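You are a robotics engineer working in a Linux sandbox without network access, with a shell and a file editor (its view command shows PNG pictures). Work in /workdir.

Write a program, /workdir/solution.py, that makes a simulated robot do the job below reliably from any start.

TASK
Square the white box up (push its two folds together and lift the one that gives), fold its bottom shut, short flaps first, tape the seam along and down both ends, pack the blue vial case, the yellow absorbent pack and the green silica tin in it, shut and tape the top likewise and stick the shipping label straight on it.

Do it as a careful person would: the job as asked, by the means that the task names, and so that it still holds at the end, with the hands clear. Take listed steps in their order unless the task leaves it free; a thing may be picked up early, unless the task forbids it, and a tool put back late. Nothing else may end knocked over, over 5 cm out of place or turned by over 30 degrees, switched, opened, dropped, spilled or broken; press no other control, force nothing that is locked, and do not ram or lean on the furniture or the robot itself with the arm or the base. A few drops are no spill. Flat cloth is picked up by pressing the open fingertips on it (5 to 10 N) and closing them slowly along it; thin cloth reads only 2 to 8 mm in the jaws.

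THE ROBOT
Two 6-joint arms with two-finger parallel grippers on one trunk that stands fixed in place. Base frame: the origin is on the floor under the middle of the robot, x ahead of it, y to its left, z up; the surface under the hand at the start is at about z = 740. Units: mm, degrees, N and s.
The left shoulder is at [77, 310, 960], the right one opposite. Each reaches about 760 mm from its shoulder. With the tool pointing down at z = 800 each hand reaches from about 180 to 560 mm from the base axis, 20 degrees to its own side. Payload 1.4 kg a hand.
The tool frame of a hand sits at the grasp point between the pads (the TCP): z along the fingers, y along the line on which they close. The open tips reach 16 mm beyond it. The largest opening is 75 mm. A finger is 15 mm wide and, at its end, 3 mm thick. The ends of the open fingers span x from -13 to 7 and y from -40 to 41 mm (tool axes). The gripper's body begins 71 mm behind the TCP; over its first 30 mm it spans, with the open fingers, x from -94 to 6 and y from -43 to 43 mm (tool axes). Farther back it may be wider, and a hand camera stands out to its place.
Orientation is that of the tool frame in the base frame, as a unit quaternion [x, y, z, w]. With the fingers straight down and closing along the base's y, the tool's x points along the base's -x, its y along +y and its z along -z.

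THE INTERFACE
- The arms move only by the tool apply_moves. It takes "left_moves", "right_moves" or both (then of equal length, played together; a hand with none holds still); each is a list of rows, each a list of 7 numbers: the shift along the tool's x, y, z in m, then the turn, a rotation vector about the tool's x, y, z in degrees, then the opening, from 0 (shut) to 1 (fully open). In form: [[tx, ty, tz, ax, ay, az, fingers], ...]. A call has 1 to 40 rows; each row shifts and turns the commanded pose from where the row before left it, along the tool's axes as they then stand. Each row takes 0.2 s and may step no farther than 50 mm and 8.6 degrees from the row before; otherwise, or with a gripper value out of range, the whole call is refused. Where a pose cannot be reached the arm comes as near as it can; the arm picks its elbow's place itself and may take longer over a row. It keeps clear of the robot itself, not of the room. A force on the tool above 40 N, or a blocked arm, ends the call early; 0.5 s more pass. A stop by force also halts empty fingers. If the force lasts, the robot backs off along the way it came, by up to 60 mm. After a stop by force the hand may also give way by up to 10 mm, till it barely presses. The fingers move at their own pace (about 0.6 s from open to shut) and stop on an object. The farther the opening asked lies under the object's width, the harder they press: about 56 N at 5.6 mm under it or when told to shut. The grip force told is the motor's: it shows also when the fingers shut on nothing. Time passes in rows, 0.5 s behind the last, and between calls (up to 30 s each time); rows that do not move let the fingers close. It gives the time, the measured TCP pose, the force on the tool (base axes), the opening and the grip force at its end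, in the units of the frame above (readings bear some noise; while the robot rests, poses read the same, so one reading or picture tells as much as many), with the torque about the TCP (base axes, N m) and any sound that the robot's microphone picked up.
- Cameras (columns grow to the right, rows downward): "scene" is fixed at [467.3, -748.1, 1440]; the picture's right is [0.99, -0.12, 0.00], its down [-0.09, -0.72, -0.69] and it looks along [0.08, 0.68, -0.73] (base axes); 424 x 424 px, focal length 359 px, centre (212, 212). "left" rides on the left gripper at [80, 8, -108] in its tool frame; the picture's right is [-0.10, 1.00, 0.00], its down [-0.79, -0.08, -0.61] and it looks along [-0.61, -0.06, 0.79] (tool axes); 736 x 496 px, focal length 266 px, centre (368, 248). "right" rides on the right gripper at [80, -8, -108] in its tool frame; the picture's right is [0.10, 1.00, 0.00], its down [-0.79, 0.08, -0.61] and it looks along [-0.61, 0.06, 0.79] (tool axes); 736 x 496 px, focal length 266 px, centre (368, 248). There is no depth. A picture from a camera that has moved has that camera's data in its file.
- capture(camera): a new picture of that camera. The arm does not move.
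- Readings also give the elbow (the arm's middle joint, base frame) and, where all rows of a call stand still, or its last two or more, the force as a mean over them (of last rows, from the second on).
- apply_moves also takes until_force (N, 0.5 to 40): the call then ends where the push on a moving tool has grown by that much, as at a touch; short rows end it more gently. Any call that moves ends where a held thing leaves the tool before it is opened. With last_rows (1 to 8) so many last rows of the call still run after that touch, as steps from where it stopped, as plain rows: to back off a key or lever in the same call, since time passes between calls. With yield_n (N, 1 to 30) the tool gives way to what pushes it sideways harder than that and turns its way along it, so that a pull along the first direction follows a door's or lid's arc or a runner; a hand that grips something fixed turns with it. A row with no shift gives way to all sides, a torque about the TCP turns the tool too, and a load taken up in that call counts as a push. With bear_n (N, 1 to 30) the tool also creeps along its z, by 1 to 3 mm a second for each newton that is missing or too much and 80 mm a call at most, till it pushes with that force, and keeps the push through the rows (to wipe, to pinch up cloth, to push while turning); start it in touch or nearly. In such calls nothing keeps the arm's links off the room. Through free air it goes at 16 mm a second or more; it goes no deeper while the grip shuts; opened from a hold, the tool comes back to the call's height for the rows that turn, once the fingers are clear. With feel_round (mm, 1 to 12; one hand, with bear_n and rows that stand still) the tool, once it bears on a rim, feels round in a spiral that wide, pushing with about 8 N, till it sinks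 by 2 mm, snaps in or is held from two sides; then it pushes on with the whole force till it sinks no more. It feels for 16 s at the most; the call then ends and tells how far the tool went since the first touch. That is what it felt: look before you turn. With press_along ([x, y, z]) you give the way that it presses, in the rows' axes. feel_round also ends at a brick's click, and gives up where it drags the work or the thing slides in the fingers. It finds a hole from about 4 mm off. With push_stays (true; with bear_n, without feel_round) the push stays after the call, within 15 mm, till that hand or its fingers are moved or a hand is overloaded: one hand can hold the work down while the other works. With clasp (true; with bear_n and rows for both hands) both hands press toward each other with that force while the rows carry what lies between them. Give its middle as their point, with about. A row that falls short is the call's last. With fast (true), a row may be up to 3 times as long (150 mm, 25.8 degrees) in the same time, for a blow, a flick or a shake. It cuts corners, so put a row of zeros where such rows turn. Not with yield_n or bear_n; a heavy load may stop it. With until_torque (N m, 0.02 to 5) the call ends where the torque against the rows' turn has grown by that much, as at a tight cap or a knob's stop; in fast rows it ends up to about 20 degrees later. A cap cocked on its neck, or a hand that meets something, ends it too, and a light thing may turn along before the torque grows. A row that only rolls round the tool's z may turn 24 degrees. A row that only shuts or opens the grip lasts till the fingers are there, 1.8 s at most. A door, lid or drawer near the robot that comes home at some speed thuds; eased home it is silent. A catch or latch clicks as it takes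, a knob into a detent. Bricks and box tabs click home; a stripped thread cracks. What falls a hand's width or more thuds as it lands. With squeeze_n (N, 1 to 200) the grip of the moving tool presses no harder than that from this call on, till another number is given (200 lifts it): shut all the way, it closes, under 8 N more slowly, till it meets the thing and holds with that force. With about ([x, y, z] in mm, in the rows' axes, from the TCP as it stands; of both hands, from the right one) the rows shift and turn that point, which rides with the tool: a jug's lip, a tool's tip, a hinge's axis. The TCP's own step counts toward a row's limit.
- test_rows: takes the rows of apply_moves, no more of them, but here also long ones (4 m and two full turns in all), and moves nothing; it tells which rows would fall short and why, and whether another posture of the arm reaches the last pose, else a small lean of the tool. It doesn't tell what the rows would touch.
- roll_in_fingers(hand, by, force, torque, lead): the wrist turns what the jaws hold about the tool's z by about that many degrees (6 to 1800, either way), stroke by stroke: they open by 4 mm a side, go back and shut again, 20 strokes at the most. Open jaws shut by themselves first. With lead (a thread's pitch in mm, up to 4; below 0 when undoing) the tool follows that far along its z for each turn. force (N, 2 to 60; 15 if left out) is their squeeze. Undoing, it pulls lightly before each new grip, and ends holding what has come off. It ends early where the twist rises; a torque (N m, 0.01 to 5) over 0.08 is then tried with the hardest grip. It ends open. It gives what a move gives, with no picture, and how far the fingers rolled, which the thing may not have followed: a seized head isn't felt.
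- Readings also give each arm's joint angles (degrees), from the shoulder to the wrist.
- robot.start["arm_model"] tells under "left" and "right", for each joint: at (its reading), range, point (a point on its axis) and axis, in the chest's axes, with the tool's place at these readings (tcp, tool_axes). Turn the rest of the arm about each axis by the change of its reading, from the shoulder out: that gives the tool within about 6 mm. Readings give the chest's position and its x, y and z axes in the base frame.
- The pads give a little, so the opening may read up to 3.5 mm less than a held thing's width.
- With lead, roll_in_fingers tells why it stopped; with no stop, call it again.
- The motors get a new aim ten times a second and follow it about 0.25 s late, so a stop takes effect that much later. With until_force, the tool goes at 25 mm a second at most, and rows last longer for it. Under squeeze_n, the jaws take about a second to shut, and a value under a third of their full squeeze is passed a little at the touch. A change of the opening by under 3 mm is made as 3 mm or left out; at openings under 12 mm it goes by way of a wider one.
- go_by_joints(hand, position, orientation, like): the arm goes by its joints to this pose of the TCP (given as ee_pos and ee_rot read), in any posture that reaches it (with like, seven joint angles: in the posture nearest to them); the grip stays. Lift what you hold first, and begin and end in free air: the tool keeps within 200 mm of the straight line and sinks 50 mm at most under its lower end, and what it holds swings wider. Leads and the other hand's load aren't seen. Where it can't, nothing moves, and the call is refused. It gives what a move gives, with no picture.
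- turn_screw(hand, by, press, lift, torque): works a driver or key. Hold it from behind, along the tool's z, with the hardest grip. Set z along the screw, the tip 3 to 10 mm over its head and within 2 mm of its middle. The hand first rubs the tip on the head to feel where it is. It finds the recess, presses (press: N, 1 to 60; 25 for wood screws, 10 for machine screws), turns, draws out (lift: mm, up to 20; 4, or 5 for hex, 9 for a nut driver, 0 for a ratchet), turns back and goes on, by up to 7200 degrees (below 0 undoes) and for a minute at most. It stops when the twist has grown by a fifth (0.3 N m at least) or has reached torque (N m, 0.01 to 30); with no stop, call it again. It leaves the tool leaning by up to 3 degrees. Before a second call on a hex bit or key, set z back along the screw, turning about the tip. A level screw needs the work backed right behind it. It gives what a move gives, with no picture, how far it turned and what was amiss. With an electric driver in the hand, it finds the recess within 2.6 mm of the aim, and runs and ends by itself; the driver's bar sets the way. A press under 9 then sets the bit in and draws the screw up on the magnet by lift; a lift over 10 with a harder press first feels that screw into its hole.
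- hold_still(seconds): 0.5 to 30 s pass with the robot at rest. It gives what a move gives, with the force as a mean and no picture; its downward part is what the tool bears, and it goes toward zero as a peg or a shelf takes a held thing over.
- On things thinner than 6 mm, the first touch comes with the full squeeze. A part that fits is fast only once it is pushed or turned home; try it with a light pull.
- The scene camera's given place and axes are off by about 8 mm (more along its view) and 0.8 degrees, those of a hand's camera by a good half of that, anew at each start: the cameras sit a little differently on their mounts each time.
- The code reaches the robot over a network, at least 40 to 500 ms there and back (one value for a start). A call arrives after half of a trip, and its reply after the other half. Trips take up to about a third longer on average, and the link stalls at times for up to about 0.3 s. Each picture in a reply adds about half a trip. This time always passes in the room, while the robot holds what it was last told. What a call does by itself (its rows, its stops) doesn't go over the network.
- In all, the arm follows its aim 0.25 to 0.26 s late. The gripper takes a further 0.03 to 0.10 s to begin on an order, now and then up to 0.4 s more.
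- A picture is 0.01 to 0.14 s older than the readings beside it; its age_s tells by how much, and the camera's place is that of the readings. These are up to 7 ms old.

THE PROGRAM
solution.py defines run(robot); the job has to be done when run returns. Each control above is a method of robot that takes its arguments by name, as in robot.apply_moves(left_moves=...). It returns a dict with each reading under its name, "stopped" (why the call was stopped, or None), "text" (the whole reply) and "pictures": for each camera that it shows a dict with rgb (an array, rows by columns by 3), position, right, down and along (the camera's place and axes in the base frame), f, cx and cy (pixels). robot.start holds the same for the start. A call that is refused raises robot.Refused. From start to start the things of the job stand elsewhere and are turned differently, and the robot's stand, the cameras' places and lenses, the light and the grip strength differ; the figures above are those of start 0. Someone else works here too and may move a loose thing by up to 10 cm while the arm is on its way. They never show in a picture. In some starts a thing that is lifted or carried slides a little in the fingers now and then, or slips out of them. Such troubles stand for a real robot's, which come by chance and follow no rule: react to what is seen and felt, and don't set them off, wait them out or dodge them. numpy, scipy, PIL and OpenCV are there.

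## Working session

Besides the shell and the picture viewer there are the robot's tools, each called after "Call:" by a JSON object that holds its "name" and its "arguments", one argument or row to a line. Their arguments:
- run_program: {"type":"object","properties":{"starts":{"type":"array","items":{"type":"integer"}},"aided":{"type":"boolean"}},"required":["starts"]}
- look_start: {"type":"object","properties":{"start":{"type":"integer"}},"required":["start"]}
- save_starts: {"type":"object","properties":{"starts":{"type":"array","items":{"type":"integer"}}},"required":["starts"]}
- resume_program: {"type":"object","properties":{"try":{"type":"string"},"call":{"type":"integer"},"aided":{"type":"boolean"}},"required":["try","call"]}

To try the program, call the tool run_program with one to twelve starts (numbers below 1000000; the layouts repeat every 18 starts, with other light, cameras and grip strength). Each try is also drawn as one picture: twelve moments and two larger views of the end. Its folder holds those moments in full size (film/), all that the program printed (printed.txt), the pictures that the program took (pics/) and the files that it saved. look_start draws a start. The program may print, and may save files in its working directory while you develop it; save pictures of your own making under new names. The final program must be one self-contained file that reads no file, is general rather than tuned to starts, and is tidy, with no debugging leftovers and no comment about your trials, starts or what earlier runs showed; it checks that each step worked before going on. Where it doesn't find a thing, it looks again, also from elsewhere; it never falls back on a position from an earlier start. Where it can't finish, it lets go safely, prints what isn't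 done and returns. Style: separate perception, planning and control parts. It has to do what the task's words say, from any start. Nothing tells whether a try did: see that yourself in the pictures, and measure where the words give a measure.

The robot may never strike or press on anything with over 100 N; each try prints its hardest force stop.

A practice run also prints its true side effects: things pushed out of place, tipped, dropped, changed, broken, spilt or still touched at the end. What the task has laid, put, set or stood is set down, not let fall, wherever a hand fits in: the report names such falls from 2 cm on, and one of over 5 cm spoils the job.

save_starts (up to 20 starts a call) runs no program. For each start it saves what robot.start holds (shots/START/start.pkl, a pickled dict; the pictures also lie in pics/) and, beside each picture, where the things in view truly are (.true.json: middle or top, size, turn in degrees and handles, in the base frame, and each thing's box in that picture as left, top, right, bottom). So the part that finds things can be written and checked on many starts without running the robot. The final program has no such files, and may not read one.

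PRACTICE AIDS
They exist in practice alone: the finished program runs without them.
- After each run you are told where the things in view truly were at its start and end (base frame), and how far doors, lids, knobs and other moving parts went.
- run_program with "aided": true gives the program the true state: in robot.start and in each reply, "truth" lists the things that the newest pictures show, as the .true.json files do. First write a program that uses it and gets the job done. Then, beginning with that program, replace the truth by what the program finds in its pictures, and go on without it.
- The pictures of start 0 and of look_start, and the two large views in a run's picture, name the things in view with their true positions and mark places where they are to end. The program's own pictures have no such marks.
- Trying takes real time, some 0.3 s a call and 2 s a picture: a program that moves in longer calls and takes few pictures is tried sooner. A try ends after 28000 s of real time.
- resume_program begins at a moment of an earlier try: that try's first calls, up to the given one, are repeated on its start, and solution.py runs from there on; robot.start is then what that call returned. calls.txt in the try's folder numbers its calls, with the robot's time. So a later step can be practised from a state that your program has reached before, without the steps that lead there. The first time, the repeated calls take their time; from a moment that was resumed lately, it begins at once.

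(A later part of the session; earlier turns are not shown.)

View /workdir/v/a.png

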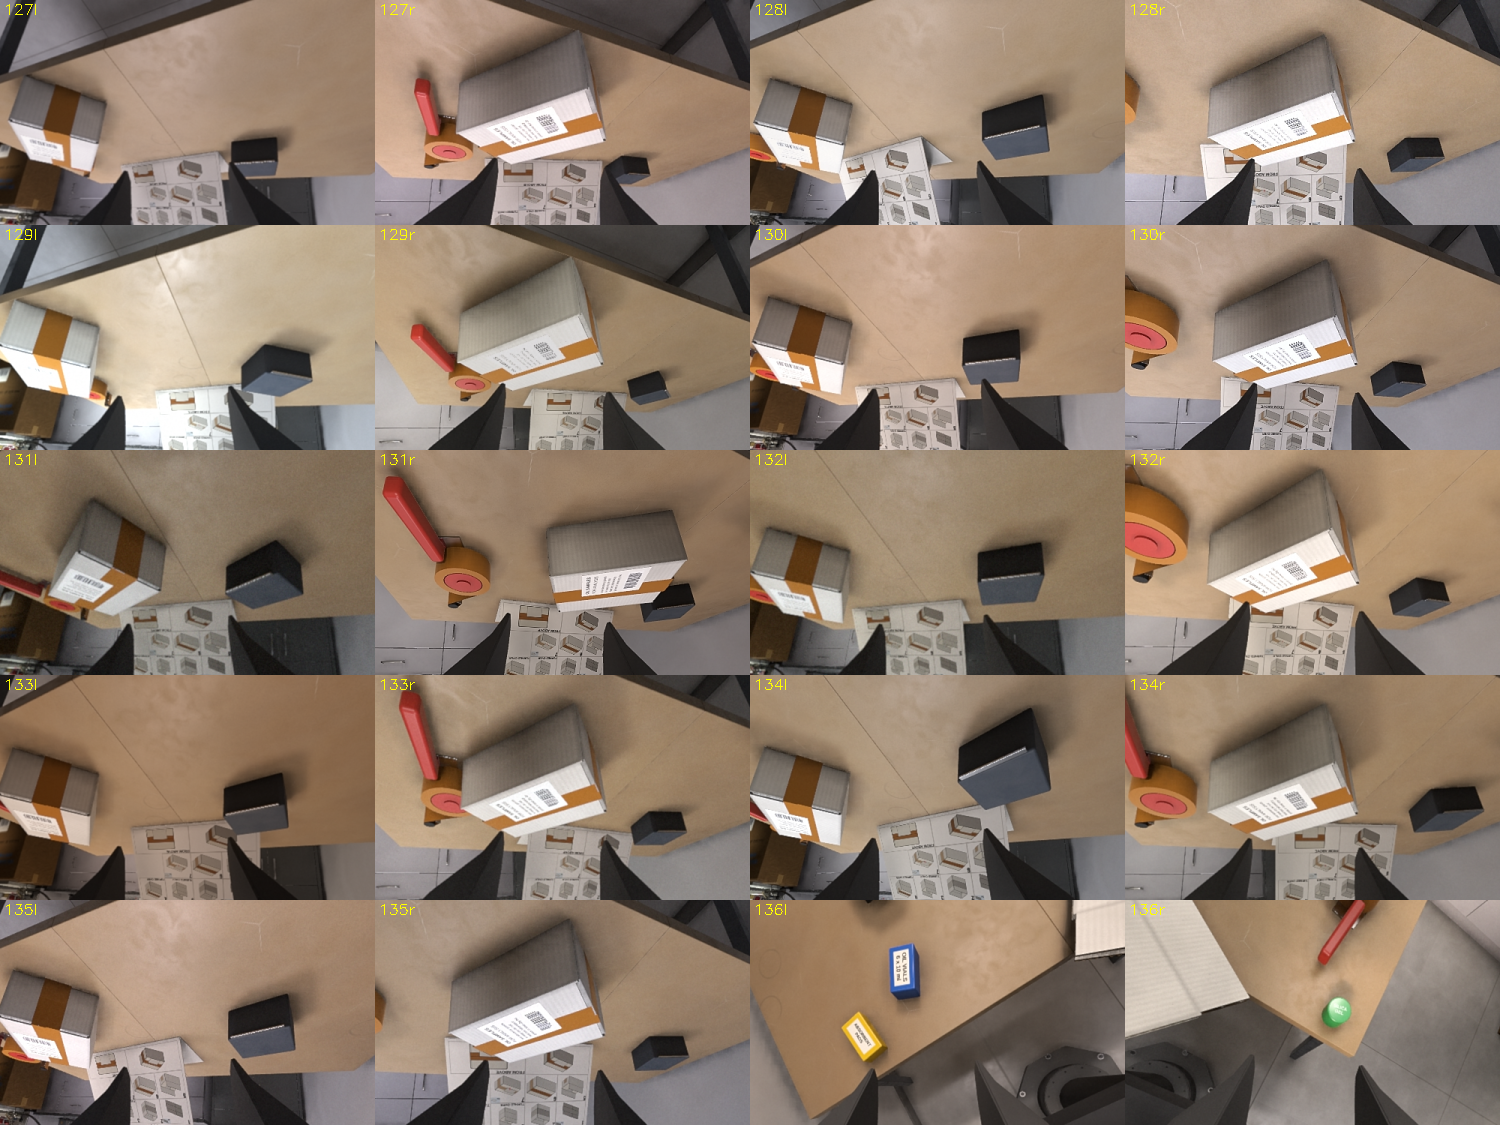

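Call:
{"name": "run_program", "arguments": {
  "starts": [137,138,139,142,143,144,145,146,147,148]
}}

```text
start 137: the program ran to its end; ended at 1334 s after 681 calls; force stops 0; side effects: none; picture: runs/155_start137/film.png
truly, at the start (base frame, mm): blue vial case middle [495.0, 439.0, 759.0], turned -166.0 degrees; white box inside top [478.0, 149.0, 818.0], turned -80.0 degrees; yellow absorbent pack middle [380.0, 366.0, 755.0], turned -58.0 degrees; green silica tin middle [520.0, -168.0, 758.0], turned -86.0 degrees; shipping label middle [627.0, 423.0, 815.0], turned -80.0 degrees; white box back bottom flap middle [462.0, -6.0, 751.0], turned to 0.0 degrees (shut 90.0, open 0.0); white box front bottom flap middle [435.0, 141.0, 742.0], turned to 0.0 degrees (shut 90.0, open 0.0); white box right bottom flap middle [472.0, -40.0, 744.0], turned to -0.0 degrees (shut 90.0, open 0.0); white box left bottom flap middle [432.0, 176.0, 748.0], turned to 0.0 degrees (shut 90.0, open 0.0); white box back wall middle [549.0, 10.0, 751.0], turned to 178.0 degrees (shut 90.0, open 0.0); white box left wall middle [516.0, 192.0, 748.0], turned to 2.0 degrees (shut 90.0, open 0.0); white box back top flap middle [637.0, 26.0, 751.0], turned to 0.0 degrees (shut 90.0, open 0.0); white box front top flap middle [610.0, 173.0, 742.0], turned to 0.0 degrees (shut 90.0, open 0.0); white box left top flap middle [599.0, 207.0, 748.0], turned to 0.0 degrees (shut 90.0, open 0.0)
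truly, at the end (base frame, mm): white box middle [541.0, -9.0, 792.0], turned -64.0 degrees; shipping label middle [442.0, -59.0, 845.0], turned -154.0 degrees; white box back top flap middle [438.0, -60.0, 843.0], turned to 90.3 degrees (shut 90.0, open 0.0); white box back wall middle [403.0, -77.0, 792.0], turned to 90.2 degrees (shut 90.0, open 0.0); white box left top flap middle [440.0, 24.0, 839.0], turned to 90.0 degrees (shut 90.0, open 0.0); white box left wall middle [423.0, 58.0, 792.0], turned to 89.8 degrees (shut 90.0, open 0.0); white box right top flap middle [505.0, -109.0, 839.0], turned to 90.0 degrees (shut 90.0, open 0.0); white box right wall middle [521.0, -143.0, 792.0], turned to 89.8 degrees (shut 90.0, open 0.0); white box front top flap middle [507.0, -26.0, 843.0], turned to 90.2 degrees (shut 90.0, open 0.0); white box back bottom flap middle [438.0, -60.0, 742.0], turned to 90.0 degrees (shut 90.0, open 0.0); red tape gun middle [561.0, -303.0, 769.0], turned 20.0 degrees
truly, parts that move: white box back bottom flap turns from 90 (shut) to 0 (open) degrees: 0 at the start, -1.5 to 90.3 on the way, 90 at the end; white box front bottom flap turns from 90 (shut) to 0 (open) degrees: 0 at the start, -1.5 to 90.3 on the way, 90 at the end; white box right bottom flap turns from 90 (shut) to 0 (open) degrees: -0 at the start, -1 to 135.4 on the way, 89.7 at the end; white box left bottom flap turns from 90 (shut) to 0 (open) degrees: 0 at the start, 0 to 151.7 on the way, 89.8 at the end; white box back wall turns from 90 (shut) to 0 (open) degrees: 178 at the start, 46.3 to 178 on the way, 90.2 at the end; white box left wall turns from 90 (shut) to 0 (open) degrees: 2 at the start, 2 to 133.7 on the way, 89.8 at the end; white box back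 top flap turns from 90 (shut) to 0 (open) degrees: 0 at the start, 0 to 90.3 on the way, 90.3 at the end; white box front top flap turns from 90 (shut) to 0 (open) degrees: 0 at the start, -6.4 to 90.3 on the way, 90.2 at the end
[681] END cpu 208

start 138: the program ran to its end; ended at 1344 s after 670 calls; force stops 0; side effects: none; picture: runs/155_start138/film.png
truly, at the start (base frame, mm): white box middle [445.0, -75.0, 742.0], turned -90.0 degrees; blue vial case middle [428.0, 196.0, 759.0], turned 84.0 degrees; white box inside top [400.0, -75.0, 818.0], turned -90.0 degrees; yellow absorbent pack middle [333.0, 262.0, 755.0], turned -173.0 degrees; green silica tin middle [350.0, -415.0, 758.0], turned -90.0 degrees; shipping label middle [565.0, 190.0, 815.0], turned -90.0 degrees; white box back bottom flap middle [356.0, -225.0, 751.0], turned to 0.0 degrees (shut 90.0, open 0.0); white box front bottom flap middle [356.0, -75.0, 742.0], turned to 0.0 degrees (shut 90.0, open 0.0); white box left bottom flap middle [360.0, -40.0, 748.0], turned to 0.0 degrees (shut 90.0, open 0.0); white box back wall middle [445.0, -225.0, 751.0], turned to 178.0 degrees (shut 90.0, open 0.0); white box left wall middle [445.0, -40.0, 748.0], turned to 2.0 degrees (shut 90.0, open 0.0); label feeder middle [591.0, 190.0, 777.0], turned -90.0 degrees; white box back top flap middle [534.0, -225.0, 751.0], turned to 0.0 degrees (shut 90.0, open 0.0); white box front top flap middle [534.0, -75.0, 742.0], turned to 0.0 degrees (shut 90.0, open 0.0); white box left top flap middle [530.0, -40.0, 748.0], turned to 0.0 degrees (shut 90.0, open 0.0)
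truly, at the end (base frame, mm): white box middle [564.0, -128.0, 792.0], turned -43.0 degrees; shipping label middle [494.0, -204.0, 845.0], turned -134.0 degrees; white box back top flap middle [486.0, -213.0, 843.0], turned to 90.3 degrees (shut 90.0, open 0.0); white box left top flap middle [458.0, -134.0, 839.0], turned to 90.0 degrees (shut 90.0, open 0.0); white box back wall middle [460.0, -241.0, 792.0], turned to 90.5 degrees (shut 90.0, open 0.0); white box left wall middle [430.0, -108.0, 792.0], turned to 89.5 degrees (shut 90.0, open 0.0); white box front top flap middle [538.0, -156.0, 843.0], turned to 90.2 degrees (shut 90.0, open 0.0); white box right top flap middle [566.0, -235.0, 839.0], turned to 90.0 degrees (shut 90.0, open 0.0); white box right wall middle [594.0, -260.0, 792.0], turned to 89.5 degrees (shut 90.0, open 0.0); label feeder middle [591.0, 190.0, 777.0], turned -90.0 degrees; red tape gun middle [479.0, -496.0, 769.0], turned 11.0 degrees
truly, parts that move: white box back bottom flap turns from 90 (shut) to 0 (open) degrees: 0 at the start, -0.3 to 90.3 on the way, 90 at the end; white box front bottom flap turns from 90 (shut) to 0 (open) degrees: 0 at the start, -0.5 to 90.3 on the way, 90 at the end; white box left bottom flap turns from 90 (shut) to 0 (open) degrees: 0 at the start, -1.2 to 151.7 on the way, 89.7 at the end; white box back wall turns from 90 (shut) to 0 (open) degrees: 178 at the start, 46.1 to 178 on the way, 90.5 at the end; white box left wall turns from 90 (shut) to 0 (open) degrees: 2 at the start, 2 to 133.9 on the way, 89.5 at the end; white box back top flap turns from 90 (shut) to 0 (open) degrees: 0 at the start, 0 to 90.3 on the way, 90.3 at the end; white box front top flap turns from 90 (shut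) to 0 (open) degrees: 0 at the start, -4.2 to 90.3 on the way, 90.2 at the end; white box left top flap turns from 90 (shut) to 0 (open) degrees: 0 at the start, -1.3 to 149.7 on the way, 90 at the end
[545] A try failed, as the tape gun has slid in the fingers.
[670] END cpu 172

start 139: the program ran to its end; ended at 752 s after 343 calls; force stops 0; side effects: none; picture: runs/155_start139/film.png
truly, at the start (base frame, mm): white box middle [446.0, 158.0, 742.0], turned -92.0 degrees; blue vial case middle [506.0, 449.0, 759.0], turned 71.0 degrees; white box inside top [402.0, 160.0, 818.0], turned -92.0 degrees; yellow absorbent pack middle [381.0, 355.0, 755.0], turned 88.0 degrees; green silica tin middle [397.0, -228.0, 758.0], turned -85.0 degrees; shipping label middle [638.0, 315.0, 815.0], turned -94.0 degrees; white box back bottom flap middle [351.0, 12.0, 751.0], turned to 0.0 degrees (shut 90.0, open 0.0); white box back wall middle [440.0, 8.0, 751.0], turned to 178.0 degrees (shut 90.0, open 0.0); white box front bottom flap middle [358.0, 162.0, 742.0], turned to 0.0 degrees (shut 90.0, open 0.0); white box left bottom flap middle [363.0, 197.0, 748.0], turned to 0.0 degrees (shut 90.0, open 0.0); white box back top flap middle [529.0, 5.0, 751.0], turned to 0.0 degrees (shut 90.0, open 0.0); white box left wall middle [448.0, 193.0, 748.0], turned to 2.0 degrees (shut 90.0, open 0.0); white box front top flap middle [535.0, 154.0, 742.0], turned to 0.0 degrees (shut 90.0, open 0.0); white box left top flap middle [533.0, 190.0, 748.0], turned to 0.0 degrees (shut 90.0, open 0.0)
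truly, at the end (base frame, mm): white box middle [303.0, -3.0, 866.0], turned -19.0 degrees; blue vial case middle [506.0, 449.0, 759.0], turned 71.0 degrees; yellow absorbent pack middle [381.0, 355.0, 755.0], turned 88.0 degrees; green silica tin middle [397.0, -228.0, 758.0], turned -85.0 degrees; shipping label middle [638.0, 315.0, 815.0], turned -94.0 degrees; white box left bottom flap middle [256.0, 85.0, 951.0], turned to 1.1 degrees (shut 90.0, open 0.0); white box back bottom flap middle [418.0, 98.0, 955.0], turned to -0.4 degrees (shut 90.0, open 0.0); white box left wall middle [255.0, 86.0, 866.0], turned to 59.9 degrees (shut 90.0, open 0.0); white box back wall middle [418.0, 98.0, 866.0], turned to 120.1 degrees (shut 90.0, open 0.0); white box front bottom flap middle [303.0, -3.0, 955.0], turned to -0.7 degrees (shut 90.0, open 0.0); white box left top flap middle [255.0, 86.0, 782.0], turned to 0.0 degrees (shut 90.0, open 0.0); white box right bottom flap middle [465.0, 10.0, 951.0], turned to 1.3 degrees (shut 90.0, open 0.0); white box back top flap middle [418.0, 98.0, 778.0], turned to 0.5 degrees (shut 90.0, open 0.0); white box right wall middle [465.0, 10.0, 866.0], turned to 59.9 degrees (shut 90.0, open 0.0); white box front top flap middle [303.0, -3.0, 778.0], turned to -0.0 degrees (shut 90.0, open 0.0); white box right top flap middle [465.0, 10.0, 782.0], turned to -0.0 degrees (shut 90.0, open 0.0)
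truly, parts that move: white box back bottom flap turns from 90 (shut) to 0 (open) degrees: 0 at the start, -0.4 to 0 on the way, -0.4 at the end; white box back wall turns from 90 (shut) to 0 (open) degrees: 178 at the start, 47.7 to 178 on the way, 120.1 at the end; white box front bottom flap turns from 90 (shut) to 0 (open) degrees: 0 at the start, -0.7 to 0.1 on the way, -0.7 at the end; white box left bottom flap turns from 90 (shut) to 0 (open) degrees: 0 at the start, -1 to 3.2 on the way, 1.1 at the end; white box back top flap turns from 90 (shut) to 0 (open) degrees: 0 at the start, 0 to 6.3 on the way, 0.5 at the end; white box left wall turns from 90 (shut) to 0 (open) degrees: 2 at the start, 2 to 132.3 on the way, 59.9 at the end; white box front top flap turns from 90 (shut) to 0 (open) degrees: 0 at the start, -1 to 6 on the way, -0 at the end; white box left top flap turns from 90 (shut) to 0 (open) degrees: 0 at the start, 0 to 0 on the way, 0 at the end
@shift7=6
[263]  FAIL dragging (302,-49,108) body1@ready0=3 body2@ready0=3 edge@take1=15
[263]  FAIL dragging (302,-49,108) edge@take1=15 pe gun/3@shift7=6
[263]  FAIL dragging (302,-49,108) edge@take1=15 pe gun/3@shift7=5
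[263] A try failed, as no room can be made to work on the box.
[276] A try failed, as an arm fell short of its aim.
[289] A try failed, as an arm fell short of its aim.
[323]  FAIL shifting (347,62,-20) body1@shift3=6 marg2@ready0=9 body2@take1=16 xtures/1@ready0=10
[323]  FAIL shifting (347,62,-20) body1@take1=14 body2@take1=15 xtures/1@ready0=10
[323]  FAIL shifting (347,62,-20) body2@take1=16 xtures/1@ready0=5
[323]  FAIL shifting (347,62,-20) body1@ready0=16 marg2@ready0=8 body2@take1=14 arms@ready0=11 xtures/1@ready0=10
[323]  FAIL shifting (347,62,-20) body1@shift6=17 body2@shift3=16 xtures/1@ready0=15
[323]  FAIL shifting (347,62,-20) body1@shift3=4 body2@take1=5 arms@shift2=7 xtures/1@ready0=14
[323] A try failed, as no room can be made to work on the box.
[333]  FAIL shifting (346,63,-20) body1@shift3=4 body2@take1=11 arms@shift2=6 xtures/1@ready0=14
[333]  FAIL shifting (346,63,-20) body1@take1=4 body2@take1=15 arms@shift2=3
[333]  FAIL shifting (346,63,-20) marg2@leave8=5 body2@shift3=16 arms@shift2=3 xtures/1@ready0=6
[333]  FAIL shifting (346,63,-20) body1@take1=16 marg2@ready0=5 body2@take1=15 arms@take1=8 xtures/1@ready0=15
[333]  FAIL shifting (346,63,-20) marg1@ready0=3 body2@take1=13 arms@shift2=11 xtures/1@ready0=8
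[333]  FAIL shifting (346,63,-20) body2@take1=13 arms@ready0=7 xtures/1@ready0=5
[333]  FAIL shifting (346,63,-20) body2@take1=15 xtures/1@ready0=11
[333] A try failed, as no room can be made to work on the box.
[343]  FAIL shifting (353,57,-19) body1@shift3=15 body2@take1=14 arms@shift2=10 xtures/1@ready0=14
[343]  FAIL shifting (353,57,-19) body1@shift4=16 body2@shift6=17 arms@ready0=15 xtures/1@ready0=11
[343]  FAIL shifting (353,57,-19) body1@ready0=16 body2@shift6=16 arms@ready0=11 xtures/1@ready0=10
[343]  FAIL shifting (353,57,-19) marg2@leave8=4 body2@take1=10 arms@ready0=6 xtures/1@ready0=13
[343]  FAIL shifting (353,57,-19) body1@take1=7 body2@take1=12 arms@ready0=9 xtures/1@ready0=10
[343]  FAIL shifting (353,57,-19) body1@shift4=14 body2@take1=14 arms@shift2=9 xtures/1@ready0=10
[343]  FAIL shifting (353,57,-19) body1@shift4=5 body2@take1=12 arms@take1=8 xtures/1@ready0=11
[343] A try failed, as no room can be made to work on the box.
[343] ERR Trouble('7 tries in a row failed') ['persist:2646']

start 142: the program ran to its end; ended at 1374 s after 705 calls; force stops 0; side effects: none; picture: runs/155_start142/film.png
truly, at the start (base frame, mm): blue vial case middle [437.0, 341.0, 759.0], turned -73.0 degrees; white box inside top [447.0, -62.0, 818.0], turned -107.0 degrees; yellow absorbent pack middle [385.0, 146.0, 755.0], turned 150.0 degrees; green silica tin middle [390.0, -367.0, 758.0], turned -58.0 degrees; shipping label middle [706.0, 212.0, 815.0], turned -106.0 degrees; white box left bottom flap middle [419.0, -17.0, 748.0], turned to 0.0 degrees (shut 90.0, open 0.0); white box back bottom flap middle [360.0, -193.0, 751.0], turned to 0.0 degrees (shut 90.0, open 0.0); white box front bottom flap middle [404.0, -49.0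, 742.0], turned to 0.0 degrees (shut 90.0, open 0.0); white box right bottom flap middle [354.0, -227.0, 744.0], turned to -0.0 degrees (shut 90.0, open 0.0); white box left wall middle [500.0, -42.0, 748.0], turned to 2.0 degrees (shut 90.0, open 0.0); white box back wall middle [445.0, -219.0, 751.0], turned to 178.0 degrees (shut 90.0, open 0.0); white box right wall middle [435.0, -252.0, 744.0], turned to 2.0 degrees (shut 90.0, open 0.0); white box left top flap middle [581.0, -67.0, 748.0], turned to 0.0 degrees (shut 90.0, open 0.0); white box back top flap middle [530.0, -245.0, 751.0], turned to 0.0 degrees (shut 90.0, open 0.0); white box right top flap middle [516.0, -277.0, 744.0], turned to -0.0 degrees (shut 90.0, open 0.0); white box front top flap middle [574.0, -101.0, 742.0], turned to 0.0 degrees (shut 90.0, open 0.0)
truly, at the end (base frame, mm): white box middle [549.0, -127.0, 792.0], turned -47.0 degrees; shipping label middle [466.0, -203.0, 845.0], turned -137.0 degrees; white box back top flap middle [466.0, -207.0, 843.0], turned to 90.3 degrees (shut 90.0, open 0.0); white box left top flap middle [444.0, -125.0, 839.0], turned to 90.0 degrees (shut 90.0, open 0.0); white box back wall middle [438.0, -233.0, 792.0], turned to 91.0 degrees (shut 90.0, open 0.0); white box left wall middle [418.0, -98.0, 792.0], turned to 89.0 degrees (shut 90.0, open 0.0); white box front top flap middle [521.0, -153.0, 843.0], turned to 90.3 degrees (shut 90.0, open 0.0); white box right top flap middle [543.0, -234.0, 839.0], turned to 90.0 degrees (shut 90.0, open 0.0); white box back bottom flap middle [466.0, -207.0, 742.0], turned to 90.0 degrees (shut 90.0, open 0.0); white box right wall middle [569.0, -262.0, 792.0], turned to 89.0 degrees (shut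 90.0, open 0.0)
truly, parts that move: white box left bottom flap turns from 90 (shut) to 0 (open) degrees: 0 at the start, -0.2 to 152.6 on the way, 89.7 at the end; white box back bottom flap turns from 90 (shut) to 0 (open) degrees: 0 at the start, -1.4 to 90.3 on the way, 90 at the end; white box front bottom flap turns from 90 (shut) to 0 (open) degrees: 0 at the start, -0.2 to 90.3 on the way, 90 at the end; white box right bottom flap turns from 90 (shut) to 0 (open) degrees: -0 at the start, -0.8 to 133.6 on the way, 89.7 at the end; white box left wall turns from 90 (shut) to 0 (open) degrees: 2 at the start, 2 to 134.9 on the way, 89 at the end; white box back wall turns from 90 (shut) to 0 (open) degrees: 178 at the start, 45.1 to 178 on the way, 91 at the end; white box right wall turns from 90 (shut) to 0 (open) degrees: 2 at the start, 2 to 134.9 on the way, 89 at the end; white box left top flap turns from 90 (shut) to 0 (open) degrees: 0 at the start, -1.5 to 150.7 on the way, 90 at the end
[581] A try failed, as the tape gun has slid in the fingers.
[705] END cpu 171

start 143: the program ran to its end; ended at 1556 s after 722 calls; force stops 0; side effects: none; picture: runs/155_start143/film.png
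truly, at the start (base frame, mm): white box middle [447.0, -57.0, 742.0], turned -103.0 degrees; blue vial case middle [435.0, 223.0, 759.0], turned -177.0 degrees; white box inside top [404.0, -47.0, 818.0], turned -103.0 degrees; yellow absorbent pack middle [318.0, 228.0, 755.0], turned -69.0 degrees; green silica tin middle [348.0, -351.0, 758.0], turned -92.0 degrees; shipping label middle [570.0, 182.0, 815.0], turned -77.0 degrees; white box back bottom flap middle [328.0, -183.0, 751.0], turned to 0.0 degrees (shut 90.0, open 0.0); white box back wall middle [414.0, -203.0, 751.0], turned to 178.0 degrees (shut 90.0, open 0.0); white box back top flap middle [501.0, -222.0, 751.0], turned to 0.0 degrees (shut 90.0, open 0.0); white box front bottom flap middle [361.0, -37.0, 742.0], turned to 0.0 degrees (shut 90.0, open 0.0); white box left bottom flap middle [372.0, -4.0, 748.0], turned to 0.0 degrees (shut 90.0, open 0.0); white box left wall middle [455.0, -22.0, 748.0], turned to 2.0 degrees (shut 90.0, open 0.0); white box front top flap middle [534.0, -76.0, 742.0], turned to 0.0 degrees (shut 90.0, open 0.0); white box left top flap middle [538.0, -41.0, 748.0], turned to 0.0 degrees (shut 90.0, open 0.0); red tape gun middle [549.0, -430.0, 769.0], turned 5.0 degrees
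truly, at the end (base frame, mm): white box middle [561.0, -118.0, 792.0], turned -45.0 degrees; shipping label middle [487.0, -194.0, 845.0], turned -134.0 degrees; white box back top flap middle [482.0, -202.0, 843.0], turned to 90.3 degrees (shut 90.0, open 0.0); white box left top flap middle [456.0, -122.0, 839.0], turned to 90.0 degrees (shut 90.0, open 0.0); white box back wall middle [455.0, -229.0, 792.0], turned to 91.2 degrees (shut 90.0, open 0.0); white box left wall middle [429.0, -95.0, 792.0], turned to 88.8 degrees (shut 90.0, open 0.0); white box front top flap middle [534.0, -145.0, 843.0], turned to 90.3 degrees (shut 90.0, open 0.0); white box back bottom flap middle [482.0, -202.0, 742.0], turned to 90.0 degrees (shut 90.0, open 0.0); label feeder middle [596.0, 188.0, 777.0], turned -77.0 degrees; red tape gun middle [546.0, -431.0, 769.0], turned 5.0 degrees
truly, parts that move: white box back bottom flap turns from 90 (shut) to 0 (open) degrees: 0 at the start, -1.5 to 90.3 on the way, 90 at the end; white box back wall turns from 90 (shut) to 0 (open) degrees: 178 at the start, 47.4 to 178 on the way, 91.2 at the end; white box back top flap turns from 90 (shut) to 0 (open) degrees: 0 at the start, 0 to 90.3 on the way, 90.3 at the end; white box front bottom flap turns from 90 (shut) to 0 (open) degrees: 0 at the start, -1.5 to 90.3 on the way, 90 at the end; white box left bottom flap turns from 90 (shut) to 0 (open) degrees: 0 at the start, -0.6 to 151 on the way, 89.8 at the end; white box left wall turns from 90 (shut) to 0 (open) degrees: 2 at the start, 2 to 132.6 on the way, 88.8 at the end; white box front top flap turns from 90 (shut) to 0 (open) degrees: 0 at the start, -1.4 to 90.3 on the way, 90.3 at the end; white box left top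 flap turns from 90 (shut) to 0 (open) degrees: 0 at the start, -1.5 to 151.9 on the way, 90 at the end
[722] END cpu 282

start 144: the program ran to its end; ended at 1368 s after 669 calls; force stops 0; side effects: none; picture: runs/155_start144/film.png
truly, at the start (base frame, mm): white box middle [494.0, -88.0, 742.0], turned -62.0 degrees; blue vial case middle [515.0, 113.0, 759.0], turned 126.0 degrees; white box inside top [455.0, -109.0, 818.0], turned -62.0 degrees; yellow absorbent pack middle [463.0, 281.0, 755.0], turned 157.0 degrees; green silica tin middle [442.0, -369.0, 758.0], turned -77.0 degrees; shipping label middle [638.0, 187.0, 815.0], turned -85.0 degrees; white box left bottom flap middle [402.0, -97.0, 748.0], turned to 0.0 degrees (shut 90.0, open 0.0); white box front bottom flap middle [416.0, -130.0, 742.0], turned to 0.0 degrees (shut 90.0, open 0.0); white box left wall middle [477.0, -57.0, 748.0], turned to 2.0 degrees (shut 90.0, open 0.0); white box back bottom flap middle [487.0, -262.0, 751.0], turned to 0.0 degrees (shut 90.0, open 0.0); white box back wall middle [565.0, -220.0, 751.0], turned to 178.0 degrees (shut 90.0, open 0.0); white box left top flap middle [552.0, -17.0, 748.0], turned to 0.0 degrees (shut 90.0, open 0.0); white box front top flap middle [572.0, -46.0, 742.0], turned to 0.0 degrees (shut 90.0, open 0.0); white box back top flap middle [643.0, -178.0, 751.0], turned to 0.0 degrees (shut 90.0, open 0.0)
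truly, at the end (base frame, mm): white box middle [560.0, -105.0, 792.0], turned -46.0 degrees; shipping label middle [487.0, -181.0, 845.0], turned -135.0 degrees; white box back top flap middle [478.0, -187.0, 843.0], turned to 90.3 degrees (shut 90.0, open 0.0); white box left top flap middle [455.0, -106.0, 839.0], turned to 90.0 degrees (shut 90.0, open 0.0); white box back wall middle [451.0, -213.0, 792.0], turned to 90.8 degrees (shut 90.0, open 0.0); white box left wall middle [428.0, -79.0, 792.0], turned to 89.2 degrees (shut 90.0, open 0.0); white box front top flap middle [533.0, -132.0, 843.0], turned to 90.3 degrees (shut 90.0, open 0.0); white box right top flap middle [556.0, -212.0, 839.0], turned to 90.0 degrees (shut 90.0, open 0.0); white box back bottom flap middle [478.0, -187.0, 742.0], turned to 90.0 degrees (shut 90.0, open 0.0); white box right wall middle [583.0, -240.0, 792.0], turned to 89.2 degrees (shut 90.0, open 0.0); label feeder middle [664.0, 189.0, 777.0], turned -85.0 degrees
truly, parts that move: white box left bottom flap turns from 90 (shut) to 0 (open) degrees: 0 at the start, -0.7 to 150 on the way, 89.7 at the end; white box front bottom flap turns from 90 (shut) to 0 (open) degrees: 0 at the start, -0.4 to 90.3 on the way, 90 at the end; white box left wall turns from 90 (shut) to 0 (open) degrees: 2 at the start, 2 to 132.7 on the way, 89.2 at the end; white box back bottom flap turns from 90 (shut) to 0 (open) degrees: 0 at the start, -0.6 to 90.3 on the way, 90 at the end; white box back wall turns from 90 (shut) to 0 (open) degrees: 178 at the start, 47.3 to 178 on the way, 90.8 at the end; white box left top flap turns from 90 (shut) to 0 (open) degrees: 0 at the start, -1.4 to 149.8 on the way, 90 at the end; white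 box front top flap turns from 90 (shut) to 0 (open) degrees: 0 at the start, -6.4 to 90.3 on the way, 90.3 at the end; white box back top flap turns from 90 (shut) to 0 (open) degrees: 0 at the start, -0.9 to 90.3 on the way, 90.3 at the end
[669] END cpu 193

start 145: the program ran to its end; ended at 1300 s after 638 calls; force stops 0; side effects: none; picture: runs/155_start145/film.png
truly, at the start (base frame, mm): white box middle [521.0, 4.0, 742.0], turned -98.0 degrees; blue vial case middle [455.0, 374.0, 759.0], turned 42.0 degrees; white box inside top [477.0, 10.0, 818.0], turned -98.0 degrees; yellow absorbent pack middle [450.0, 214.0, 755.0], turned -142.0 degrees; green silica tin middle [444.0, -349.0, 758.0], turned -124.0 degrees; shipping label middle [738.0, 274.0, 815.0], turned -89.0 degrees; white box left bottom flap middle [442.0, 50.0, 748.0], turned to 0.0 degrees (shut 90.0, open 0.0); white box back bottom flap middle [413.0, -132.0, 751.0], turned to 0.0 degrees (shut 90.0, open 0.0); white box front bottom flap middle [433.0, 16.0, 742.0], turned to 0.0 degrees (shut 90.0, open 0.0); white box left wall middle [526.0, 39.0, 748.0], turned to 2.0 degrees (shut 90.0, open 0.0); white box back wall middle [501.0, -144.0, 751.0], turned to 178.0 degrees (shut 90.0, open 0.0); white box left top flap middle [610.0, 27.0, 748.0], turned to 0.0 degrees (shut 90.0, open 0.0); white box front top flap middle [609.0, -8.0, 742.0], turned to 0.0 degrees (shut 90.0, open 0.0); white box back top flap middle [589.0, -156.0, 751.0], turned to 0.0 degrees (shut 90.0, open 0.0); label feeder middle [764.0, 274.0, 777.0], turned -89.0 degrees
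truly, at the end (base frame, mm): white box middle [550.0, -120.0, 792.0], turned -45.0 degrees; shipping label middle [475.0, -196.0, 845.0], turned -135.0 degrees; white box back top flap middle [471.0, -203.0, 843.0], turned to 90.3 degrees (shut 90.0, open 0.0); white box left top flap middle [445.0, -123.0, 839.0], turned to 90.0 degrees (shut 90.0, open 0.0); white box back wall middle [444.0, -230.0, 792.0], turned to 90.9 degrees (shut 90.0, open 0.0); white box left wall middle [417.0, -96.0, 792.0], turned to 89.1 degrees (shut 90.0, open 0.0); white box front top flap middle [523.0, -147.0, 843.0], turned to 90.3 degrees (shut 90.0, open 0.0); white box right top flap middle [549.0, -227.0, 839.0], turned to 90.0 degrees (shut 90.0, open 0.0); white box right wall middle [576.0, -254.0, 792.0], turned to 89.1 degrees (shut 90.0, open 0.0)
truly, parts that move: white box left bottom flap turns from 90 (shut) to 0 (open) degrees: 0 at the start, -0.3 to 150.1 on the way, 89.7 at the end; white box back bottom flap turns from 90 (shut) to 0 (open) degrees: 0 at the start, -1.4 to 90.3 on the way, 90 at the end; white box front bottom flap turns from 90 (shut) to 0 (open) degrees: 0 at the start, -0.3 to 90.3 on the way, 90 at the end; white box left wall turns from 90 (shut) to 0 (open) degrees: 2 at the start, 2 to 133.6 on the way, 89.1 at the end; white box back wall turns from 90 (shut) to 0 (open) degrees: 178 at the start, 46.4 to 178 on the way, 90.9 at the end; white box left top flap turns from 90 (shut) to 0 (open) degrees: 0 at the start, -1.5 to 151.4 on the way, 90 at the end; white box front top flap turns from 90 (shut) to 0 (open) degrees: 0 at the start, -7.1 to 90.3 on the way, 90.3 at the end; white box back top flap turns from 90 (shut) to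 0 (open) degrees: 0 at the start, -0.1 to 90.3 on the way, 90.3 at the end
[638] END cpu 174

start 146: the program ran to its end; ended at 1732 s after 845 calls; force stops 1, the hardest at 43 N; side effects: none; picture: runs/155_start146/film.png
truly, at the start (base frame, mm): white box middle [479.0, -13.0, 742.0], turned -67.0 degrees; blue vial case middle [423.0, 171.0, 759.0], turned 1.0 degrees; white box inside top [437.0, -30.0, 818.0], turned -67.0 degrees; yellow absorbent pack middle [462.0, 286.0, 755.0], turned 118.0 degrees; green silica tin middle [464.0, -350.0, 758.0], turned -80.0 degrees; shipping label middle [583.0, 311.0, 815.0], turned -76.0 degrees; white box left bottom flap middle [387.0, -13.0, 748.0], turned to 0.0 degrees (shut 90.0, open 0.0); white box front bottom flap middle [397.0, -47.0, 742.0], turned to 0.0 degrees (shut 90.0, open 0.0); white box back bottom flap middle [454.0, -185.0, 751.0], turned to 0.0 degrees (shut 90.0, open 0.0); white box left wall middle [465.0, 20.0, 748.0], turned to 2.0 degrees (shut 90.0, open 0.0); white box back wall middle [536.0, -151.0, 751.0], turned to 178.0 degrees (shut 90.0, open 0.0); white box left top flap middle [544.0, 52.0, 748.0], turned to 0.0 degrees (shut 90.0, open 0.0); white box front top flap middle [561.0, 21.0, 742.0], turned to 0.0 degrees (shut 90.0, open 0.0); white box back top flap middle [618.0, -117.0, 751.0], turned to 0.0 degrees (shut 90.0, open 0.0)
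truly, at the end (base frame, mm): white box middle [555.0, -110.0, 792.0], turned -44.0 degrees; shipping label middle [483.0, -191.0, 845.0], turned -133.0 degrees; white box back top flap middle [478.0, -195.0, 843.0], turned to 90.3 degrees (shut 90.0, open 0.0); white box left top flap middle [450.0, -115.0, 839.0], turned to 90.0 degrees (shut 90.0, open 0.0); white box back wall middle [451.0, -223.0, 792.0], turned to 91.3 degrees (shut 90.0, open 0.0); white box left wall middle [422.0, -89.0, 792.0], turned to 88.7 degrees (shut 90.0, open 0.0); white box front top flap middle [529.0, -137.0, 843.0], turned to 90.3 degrees (shut 90.0, open 0.0); white box right top flap middle [556.0, -218.0, 839.0], turned to 90.0 degrees (shut 90.0, open 0.0); white box back bottom flap middle [478.0, -195.0, 742.0], turned to 90.0 degrees (shut 90.0, open 0.0); white box right wall middle [584.0, -244.0, 792.0], turned to 88.7 degrees (shut 90.0, open 0.0); label feeder middle [609.0, 317.0, 777.0], turned -76.0 degrees; red tape gun middle [521.0, -479.0, 769.0], turned 7.0 degrees
truly, parts that move: white box left bottom flap turns from 90 (shut) to 0 (open) degrees: 0 at the start, -1 to 152.3 on the way, 89.7 at the end; white box front bottom flap turns from 90 (shut) to 0 (open) degrees: 0 at the start, -0.4 to 90.3 on the way, 89.9 at the end; white box back bottom flap turns from 90 (shut) to 0 (open) degrees: 0 at the start, -1.4 to 90.3 on the way, 90 at the end; white box left wall turns from 90 (shut) to 0 (open) degrees: 2 at the start, 2 to 132.1 on the way, 88.7 at the end; white box back wall turns from 90 (shut) to 0 (open) degrees: 178 at the start, 47.9 to 178 on the way, 91.3 at the end; white box left top flap turns from 90 (shut) to 0 (open) degrees: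 0 at the start, -1.5 to 152.5 on the way, 90 at the end; white box front top flap turns from 90 (shut) to 0 (open) degrees: 0 at the start, -1.1 to 90.3 on the way, 90.3 at the end; white box back top flap turns from 90 (shut) to 0 (open) degrees: 0 at the start, -1 to 90.3 on the way, 90.3 at the end
[353]  FAIL packing (412,34,106) marg1@above6=4 body1@lower9=6 feeder/0@take2=9
[562] A try failed, as a move was stopped: stopped in row 22 (right hand): the force on the tool passed its limit at 43 N (the readings are from after the stop); the commanded pose is now the measured one.
[845] END cpu 218

start 147: the program ran to its end; ended at 1444 s after 663 calls; force stops 0; side effects: none; picture: runs/155_start147/film.png
truly, at the start (base frame, mm): white box middle [479.0, 126.0, 742.0], turned -80.0 degrees; blue vial case middle [466.0, 339.0, 759.0], turned 81.0 degrees; white box inside top [435.0, 118.0, 818.0], turned -80.0 degrees; yellow absorbent pack middle [543.0, 507.0, 755.0], turned -157.0 degrees; green silica tin middle [482.0, -202.0, 758.0], turned -80.0 degrees; shipping label middle [663.0, 347.0, 815.0], turned -121.0 degrees; white box back bottom flap middle [418.0, -37.0, 751.0], turned to 0.0 degrees (shut 90.0, open 0.0); white box right bottom flap middle [428.0, -71.0, 744.0], turned to -0.0 degrees (shut 90.0, open 0.0); white box front bottom flap middle [391.0, 111.0, 742.0], turned to 0.0 degrees (shut 90.0, open 0.0); white box left bottom flap middle [389.0, 146.0, 748.0], turned to 0.0 degrees (shut 90.0, open 0.0); white box back wall middle [505.0, -21.0, 751.0], turned to 178.0 degrees (shut 90.0, open 0.0); white box right wall middle [512.0, -56.0, 744.0], turned to 2.0 degrees (shut 90.0, open 0.0);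 white box left wall middle [473.0, 161.0, 748.0], turned to 2.0 degrees (shut 90.0, open 0.0); white box back top flap middle [593.0, -5.0, 751.0], turned to 0.0 degrees (shut 90.0, open 0.0); white box right top flap middle [595.0, -41.0, 744.0], turned to -0.0 degrees (shut 90.0, open 0.0); white box left top flap middle [556.0, 176.0, 748.0], turned to 0.0 degrees (shut 90.0, open 0.0)
truly, at the end (base frame, mm): white box middle [556.0, -115.0, 792.0], turned -44.0 degrees; shipping label middle [482.0, -192.0, 845.0], turned -135.0 degrees; white box back top flap middle [475.0, -198.0, 843.0], turned to 90.3 degrees (shut 90.0, open 0.0); white box left top flap middle [450.0, -119.0, 839.0], turned to 90.0 degrees (shut 90.0, open 0.0); white box back wall middle [449.0, -226.0, 792.0], turned to 90.2 degrees (shut 90.0, open 0.0); white box left wall middle [422.0, -92.0, 792.0], turned to 89.8 degrees (shut 90.0, open 0.0); white box front top flap middle [529.0, -143.0, 843.0], turned to 90.3 degrees (shut 90.0, open 0.0); white box right top flap middle [555.0, -222.0, 839.0], turned to 90.0 degrees (shut 90.0, open 0.0); white box back bottom flap middle [475.0, -198.0, 742.0], turned to 90.0 degrees (shut 90.0, open 0.0); white box right wall middle [582.0, -249.0, 792.0], turned to 89.8 degrees (shut 90.0, open 0.0)
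truly, parts that move: white box back bottom flap turns from 90 (shut) to 0 (open) degrees: 0 at the start, -0.9 to 90.3 on the way, 90 at the end; white box right bottom flap turns from 90 (shut) to 0 (open) degrees: -0 at the start, -0.8 to 132.7 on the way, 89.7 at the end; white box front bottom flap turns from 90 (shut) to 0 (open) degrees: 0 at the start, -0.2 to 90.3 on the way, 90 at the end; white box left bottom flap turns from 90 (shut) to 0 (open) degrees: 0 at the start, -0.2 to 147.1 on the way, 89.7 at the end; white box back wall turns from 90 (shut) to 0 (open) degrees: 178 at the start, 45.7 to 178 on the way, 90.2 at the end; white box right wall turns from 90 (shut) to 0 (open) degrees: 2 at the start, 2 to 134.3 on the way, 89.8 at the end; white box left wall turns from 90 (shut) to 0 (open) degrees: 2 at the start, 2 to 134.3 on the way, 89.8 at the end; white box back top flap turns from 90 (shut) to 0 (open) degrees: 0 at the start, 0 to 90.3 on the way, 90.3 at the end
[663] END cpu 165

start 148: the program ran to its end; ended at 1329 s after 645 calls; force stops 0; side effects: none; picture: runs/155_start148/film.png
truly, at the start (base frame, mm): white box middle [495.0, -25.0, 742.0], turned -90.0 degrees; blue vial case middle [490.0, 277.0, 759.0], turned 91.0 degrees; white box inside top [450.0, -25.0, 818.0], turned -90.0 degrees; yellow absorbent pack middle [490.0, 149.0, 755.0], turned -100.0 degrees; green silica tin middle [400.0, -365.0, 758.0], turned -90.0 degrees; shipping label middle [615.0, 240.0, 815.0], turned -90.0 degrees; white box back bottom flap middle [406.0, -175.0, 751.0], turned to 0.0 degrees (shut 90.0, open 0.0); white box front bottom flap middle [406.0, -25.0, 742.0], turned to 0.0 degrees (shut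 90.0, open 0.0); white box right bottom flap middle [410.0, -210.0, 744.0], turned to -0.0 degrees (shut 90.0, open 0.0); white box left bottom flap middle [410.0, 10.0, 748.0], turned to 0.0 degrees (shut 90.0, open 0.0); white box back wall middle [495.0, -175.0, 751.0], turned to 178.0 degrees (shut 90.0, open 0.0); white box right wall middle [495.0, -210.0, 744.0], turned to 2.0 degrees (shut 90.0, open 0.0); white box left wall middle [495.0, 10.0, 748.0], turned to 2.0 degrees (shut 90.0, open 0.0); white box back top flap middle [584.0, -175.0, 751.0], turned to 0.0 degrees (shut 90.0, open 0.0); white box right top flap middle [580.0, -210.0, 744.0], turned to -0.0 degrees (shut 90.0, open 0.0); white box front top flap middle [584.0, -25.0, 742.0], turned to 0.0 degrees (shut 90.0, open 0.0)
truly, at the end (base frame, mm): white box middle [551.0, -120.0, 792.0], turned -45.0 degrees; shipping label middle [478.0, -195.0, 845.0], turned -136.0 degrees; white box back top flap middle [471.0, -203.0, 843.0], turned to 90.3 degrees (shut 90.0, open 0.0); white box left top flap middle [446.0, -122.0, 839.0], turned to 90.0 degrees (shut 90.0, open 0.0); white box back wall middle [444.0, -230.0, 792.0], turned to 91.5 degrees (shut 90.0, open 0.0); white box left wall middle [419.0, -95.0, 792.0], turned to 88.5 degrees (shut 90.0, open 0.0); white box front top flap middle [523.0, -146.0, 843.0], turned to 90.2 degrees (shut 90.0, open 0.0); white box right top flap middle [548.0, -228.0, 839.0], turned to 90.0 degrees (shut 90.0, open 0.0); white box right wall middle [575.0, -255.0, 792.0], turned to 88.5 degrees (shut 90.0, open 0.0); red tape gun middle [519.0, -448.0, 769.0], turned 10.0 degrees; label feeder middle [641.0, 240.0, 777.0], turned -90.0 degrees
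truly, parts that move: white box back bottom flap turns from 90 (shut) to 0 (open) degrees: 0 at the start, -1.1 to 90.3 on the way, 90 at the end; white box front bottom flap turns from 90 (shut) to 0 (open) degrees: 0 at the start, 0 to 90.3 on the way, 90 at the end; white box right bottom flap turns from 90 (shut) to 0 (open) degrees: -0 at the start, -1.6 to 134.4 on the way, 89.7 at the end; white box left bottom flap turns from 90 (shut) to 0 (open) degrees: 0 at the start, -1.6 to 152.4 on the way, 89.7 at the end; white box back wall turns from 90 (shut) to 0 (open) degrees: 178 at the start, 45.4 to 178 on the way, 91.5 at the end; white box right wall turns from 90 (shut) to 0 (open) degrees: 2 at the start, 2 to 134.6 on the way, 88.5 at the end; white box left wall turns from 90 (shut) to 0 (open) degrees: 2 at the start, 2 to 134.6 on the way, 88.5 at the end; white box back top flap turns from 90 (shut) to 0 (open) degrees: 0 at the start, 0 to 90.3 on the way, 90.3 at the end
[645] END cpu 181
```

```bash
cd /workdir; cut -c1-170 runs/155_start139/log.txt | head -90
```

```text
== 0 call 0 t=0
   find the things
== 1 call 29 t=49
   square the box up
 opening ->(498,53,15) w2.9 19s  
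 dragging  w0.0 0s  
  [35] pe gun NOT FOUND, guess (605,-237,28) T  1s
 opening  w2.9 0s  
  [48] at box (497,56,17) T  1s
  [61] box (479,108,105) tip90 lean10 [0,0,0,0] T  2s
== 2 call 61 t=150
   stand the box on end
 standing_up ->(570,4,93) w1.8 3s  
 shifting  w0.1 0s  
  [67] box (479,110,105) tip90 lean11 [0,0,0,0] T  1s
  [74] box (574,-9,93) tip90 lean13 [0,0,0,0] T  1s
 standing_up  w1.8 1s  
  [80] box (573,-10,93) tip90 lean12 [0,0,0,0] T  1s
  [98] box (397,-8,100) tip0 lean3 [0,0,0,0] T  1s
== 3 call 98 t=219
   fold the bottom's short flaps in
 folding_short ->(440,96,102) w4.4 4s  arms@fold8=4
 shifting  w0.0 1s  
  [104] box (395,-9,100) tip0 lean4 [0,0,0,0] T  1s
  [111] box NOT FOUND, guess (440,96,102) tip0 lean4 [0,0,0,0] T  1s
  [115] box (447,126,122) tip0 lean4 [0,0,0,0] T  2s
 folding_short ->(446,42,96) w4.3 4s  arms@fold8=4
 shifting  w0.0 1s  
  [121] box (451,104,121) tip0 lean9 [0,0,0,0] T  1s
 shifting  w0.3 1s  
  [127] box (452,106,122) tip0 lean18 [0,0,0,0] T  1s
  [134] box (435,46,117) tip0 lean23 [0,0,0,0] T  1s
 folding_short ->(441,-39,88) w4.6 4s  arms@fold8=5
 shifting  w0.1 2s  
  [140] box (432,49,117) tip0 lean26 [0,0,0,0] T  1s
  [147] box (433,-39,120) tip0 lean24 [0,0,0,0] T  1s
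 folding_short ->(435,62,99) w4.3 4s  arms@fold8=4
 shifting  w0.1 1s  
  [153] box (447,-40,129) tip0 lean25 [0,0,0,0] T  1s
 shifting  w1.2 2s  
  [159] box (447,-40,129) tip0 lean25 [0,0,0,0] T  1s
  [166] ca tin NOT FOUND, guess (396,-220,-0) T  1s
  [166] pe gun NOT FOUND, guess (605,-237,28) T  1s
  [166] box NOT FOUND, guess (435,62,99) tip0 lean25 [0,0,0,0] T  1s
  [170] ca tin NOT FOUND, guess (396,-220,-0) T  1s
  [170] box (350,47,147) tip0 lean25 [0,0,0,0] T  1s
 folding_short ->(431,22,94) w4.7 3s  arms@fold8=5
 shifting  w1.2 1s  
  [176] box (348,49,147) tip0 lean25 [0,0,0,0] T  1s
  [183] box (555,-168,71) tip0 lean26 [0,0,0,0] T  1s
 folding_short ->(441,64,100) w4.4 4s  arms@fold8=4
 shifting  w1.4 2s  
  [189] box NOT FOUND, guess (555,-168,71) tip0 lean26 [0,0,0,0] T  1s
  [193] box (415,30,140) tip0 lean28 [0,0,0,0] T  2s
 shifting  w0.7 1s  
  [199] box (416,30,140) tip0 lean28 [0,0,0,0] T  1s
  [206] box (430,57,149) tip0 lean30 [0,0,0,0] T  1s
 folding_short ->(442,79,101) w4.2 4s  arms@fold8=4
 shifting  w0.3 1s  
  [212] box (430,56,150) tip0 lean33 [0,0,0,0] T  1s
  [219] box NOT FOUND, guess (442,79,101) tip0 lean33 [0,0,0,0] T  1s
  [223] box NOT FOUND, guess (442,79,101) tip0 lean33 [0,0,0,0] T  2s
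  [227] box (398,53,162) tip0 lean30 [0,0,0,0] T  3s
A try failed, as no room can be made to work on the box.
== r227 call 227 t=448
  [237] box (396,54,162) tip0 lean29 [0,0,0,0] T  3s
 folding_short ->(456,1,91) w4.5 4s  arms@leave19=4
 shifting  w0.7 1s  
  [243] box (399,53,162) tip0 lean28 [0,0,0,0] T  1s
  [250] box (476,1,139) tip0 lean29 [0,0,0,0] T  1s
 folding_short ->(404,98,103) w4.8 4s  arms@fold8=5
 shifting  w0.0 1s  
  [256] box (473,1,140) tip0 lean31 [0,0,0,0] T  1s
  [263] ca tin NOT FOUND, guess (396,-220,-0) T  1s
  [263] box (302,-49,108) tip0 lean31 [0,0,0,0] T  1s
 folding_short ->(435,54,99) w4.5 3s  arms@fold8=4
 FAIL dragging (302,-49,108) body1@ready0=3 edge@take1=15
 folding_short ->(431,20,94) w4.8 4s  arms@fold8=5
 FAIL dragging (302,-49,108) edge@take1=15 pe gun/3@shift7=6
 folding_short ->(455,63,99) w4.5 3s  arms@leave19=4
 FAIL dragging (302,-49,108) body1@ready0=3 body2@ready0=3 edge@take1=15
 folding_short ->(452,31,96) w4.4 3s  arms@fold8=4
 FAIL dragging (302,-49,108) edge@take1=15 pe gun/3@shift7=6
 folding_short ->(432,24,95) w4.6 3s  arms@fold8=5
 FAIL dragging (302,-49,108) edge@take1=15 pe gun/3@shift7=5
A try failed, as no room can be made to work on the box.
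== r263 call 263 t=515
  [273] box (327,56,155) tip0 lean27 [0,0,0,0] T  7s
 folding_short ->(443,71,100) w4.2 5s  arms@fold8=4
 shifting  w1.7 1s  
```

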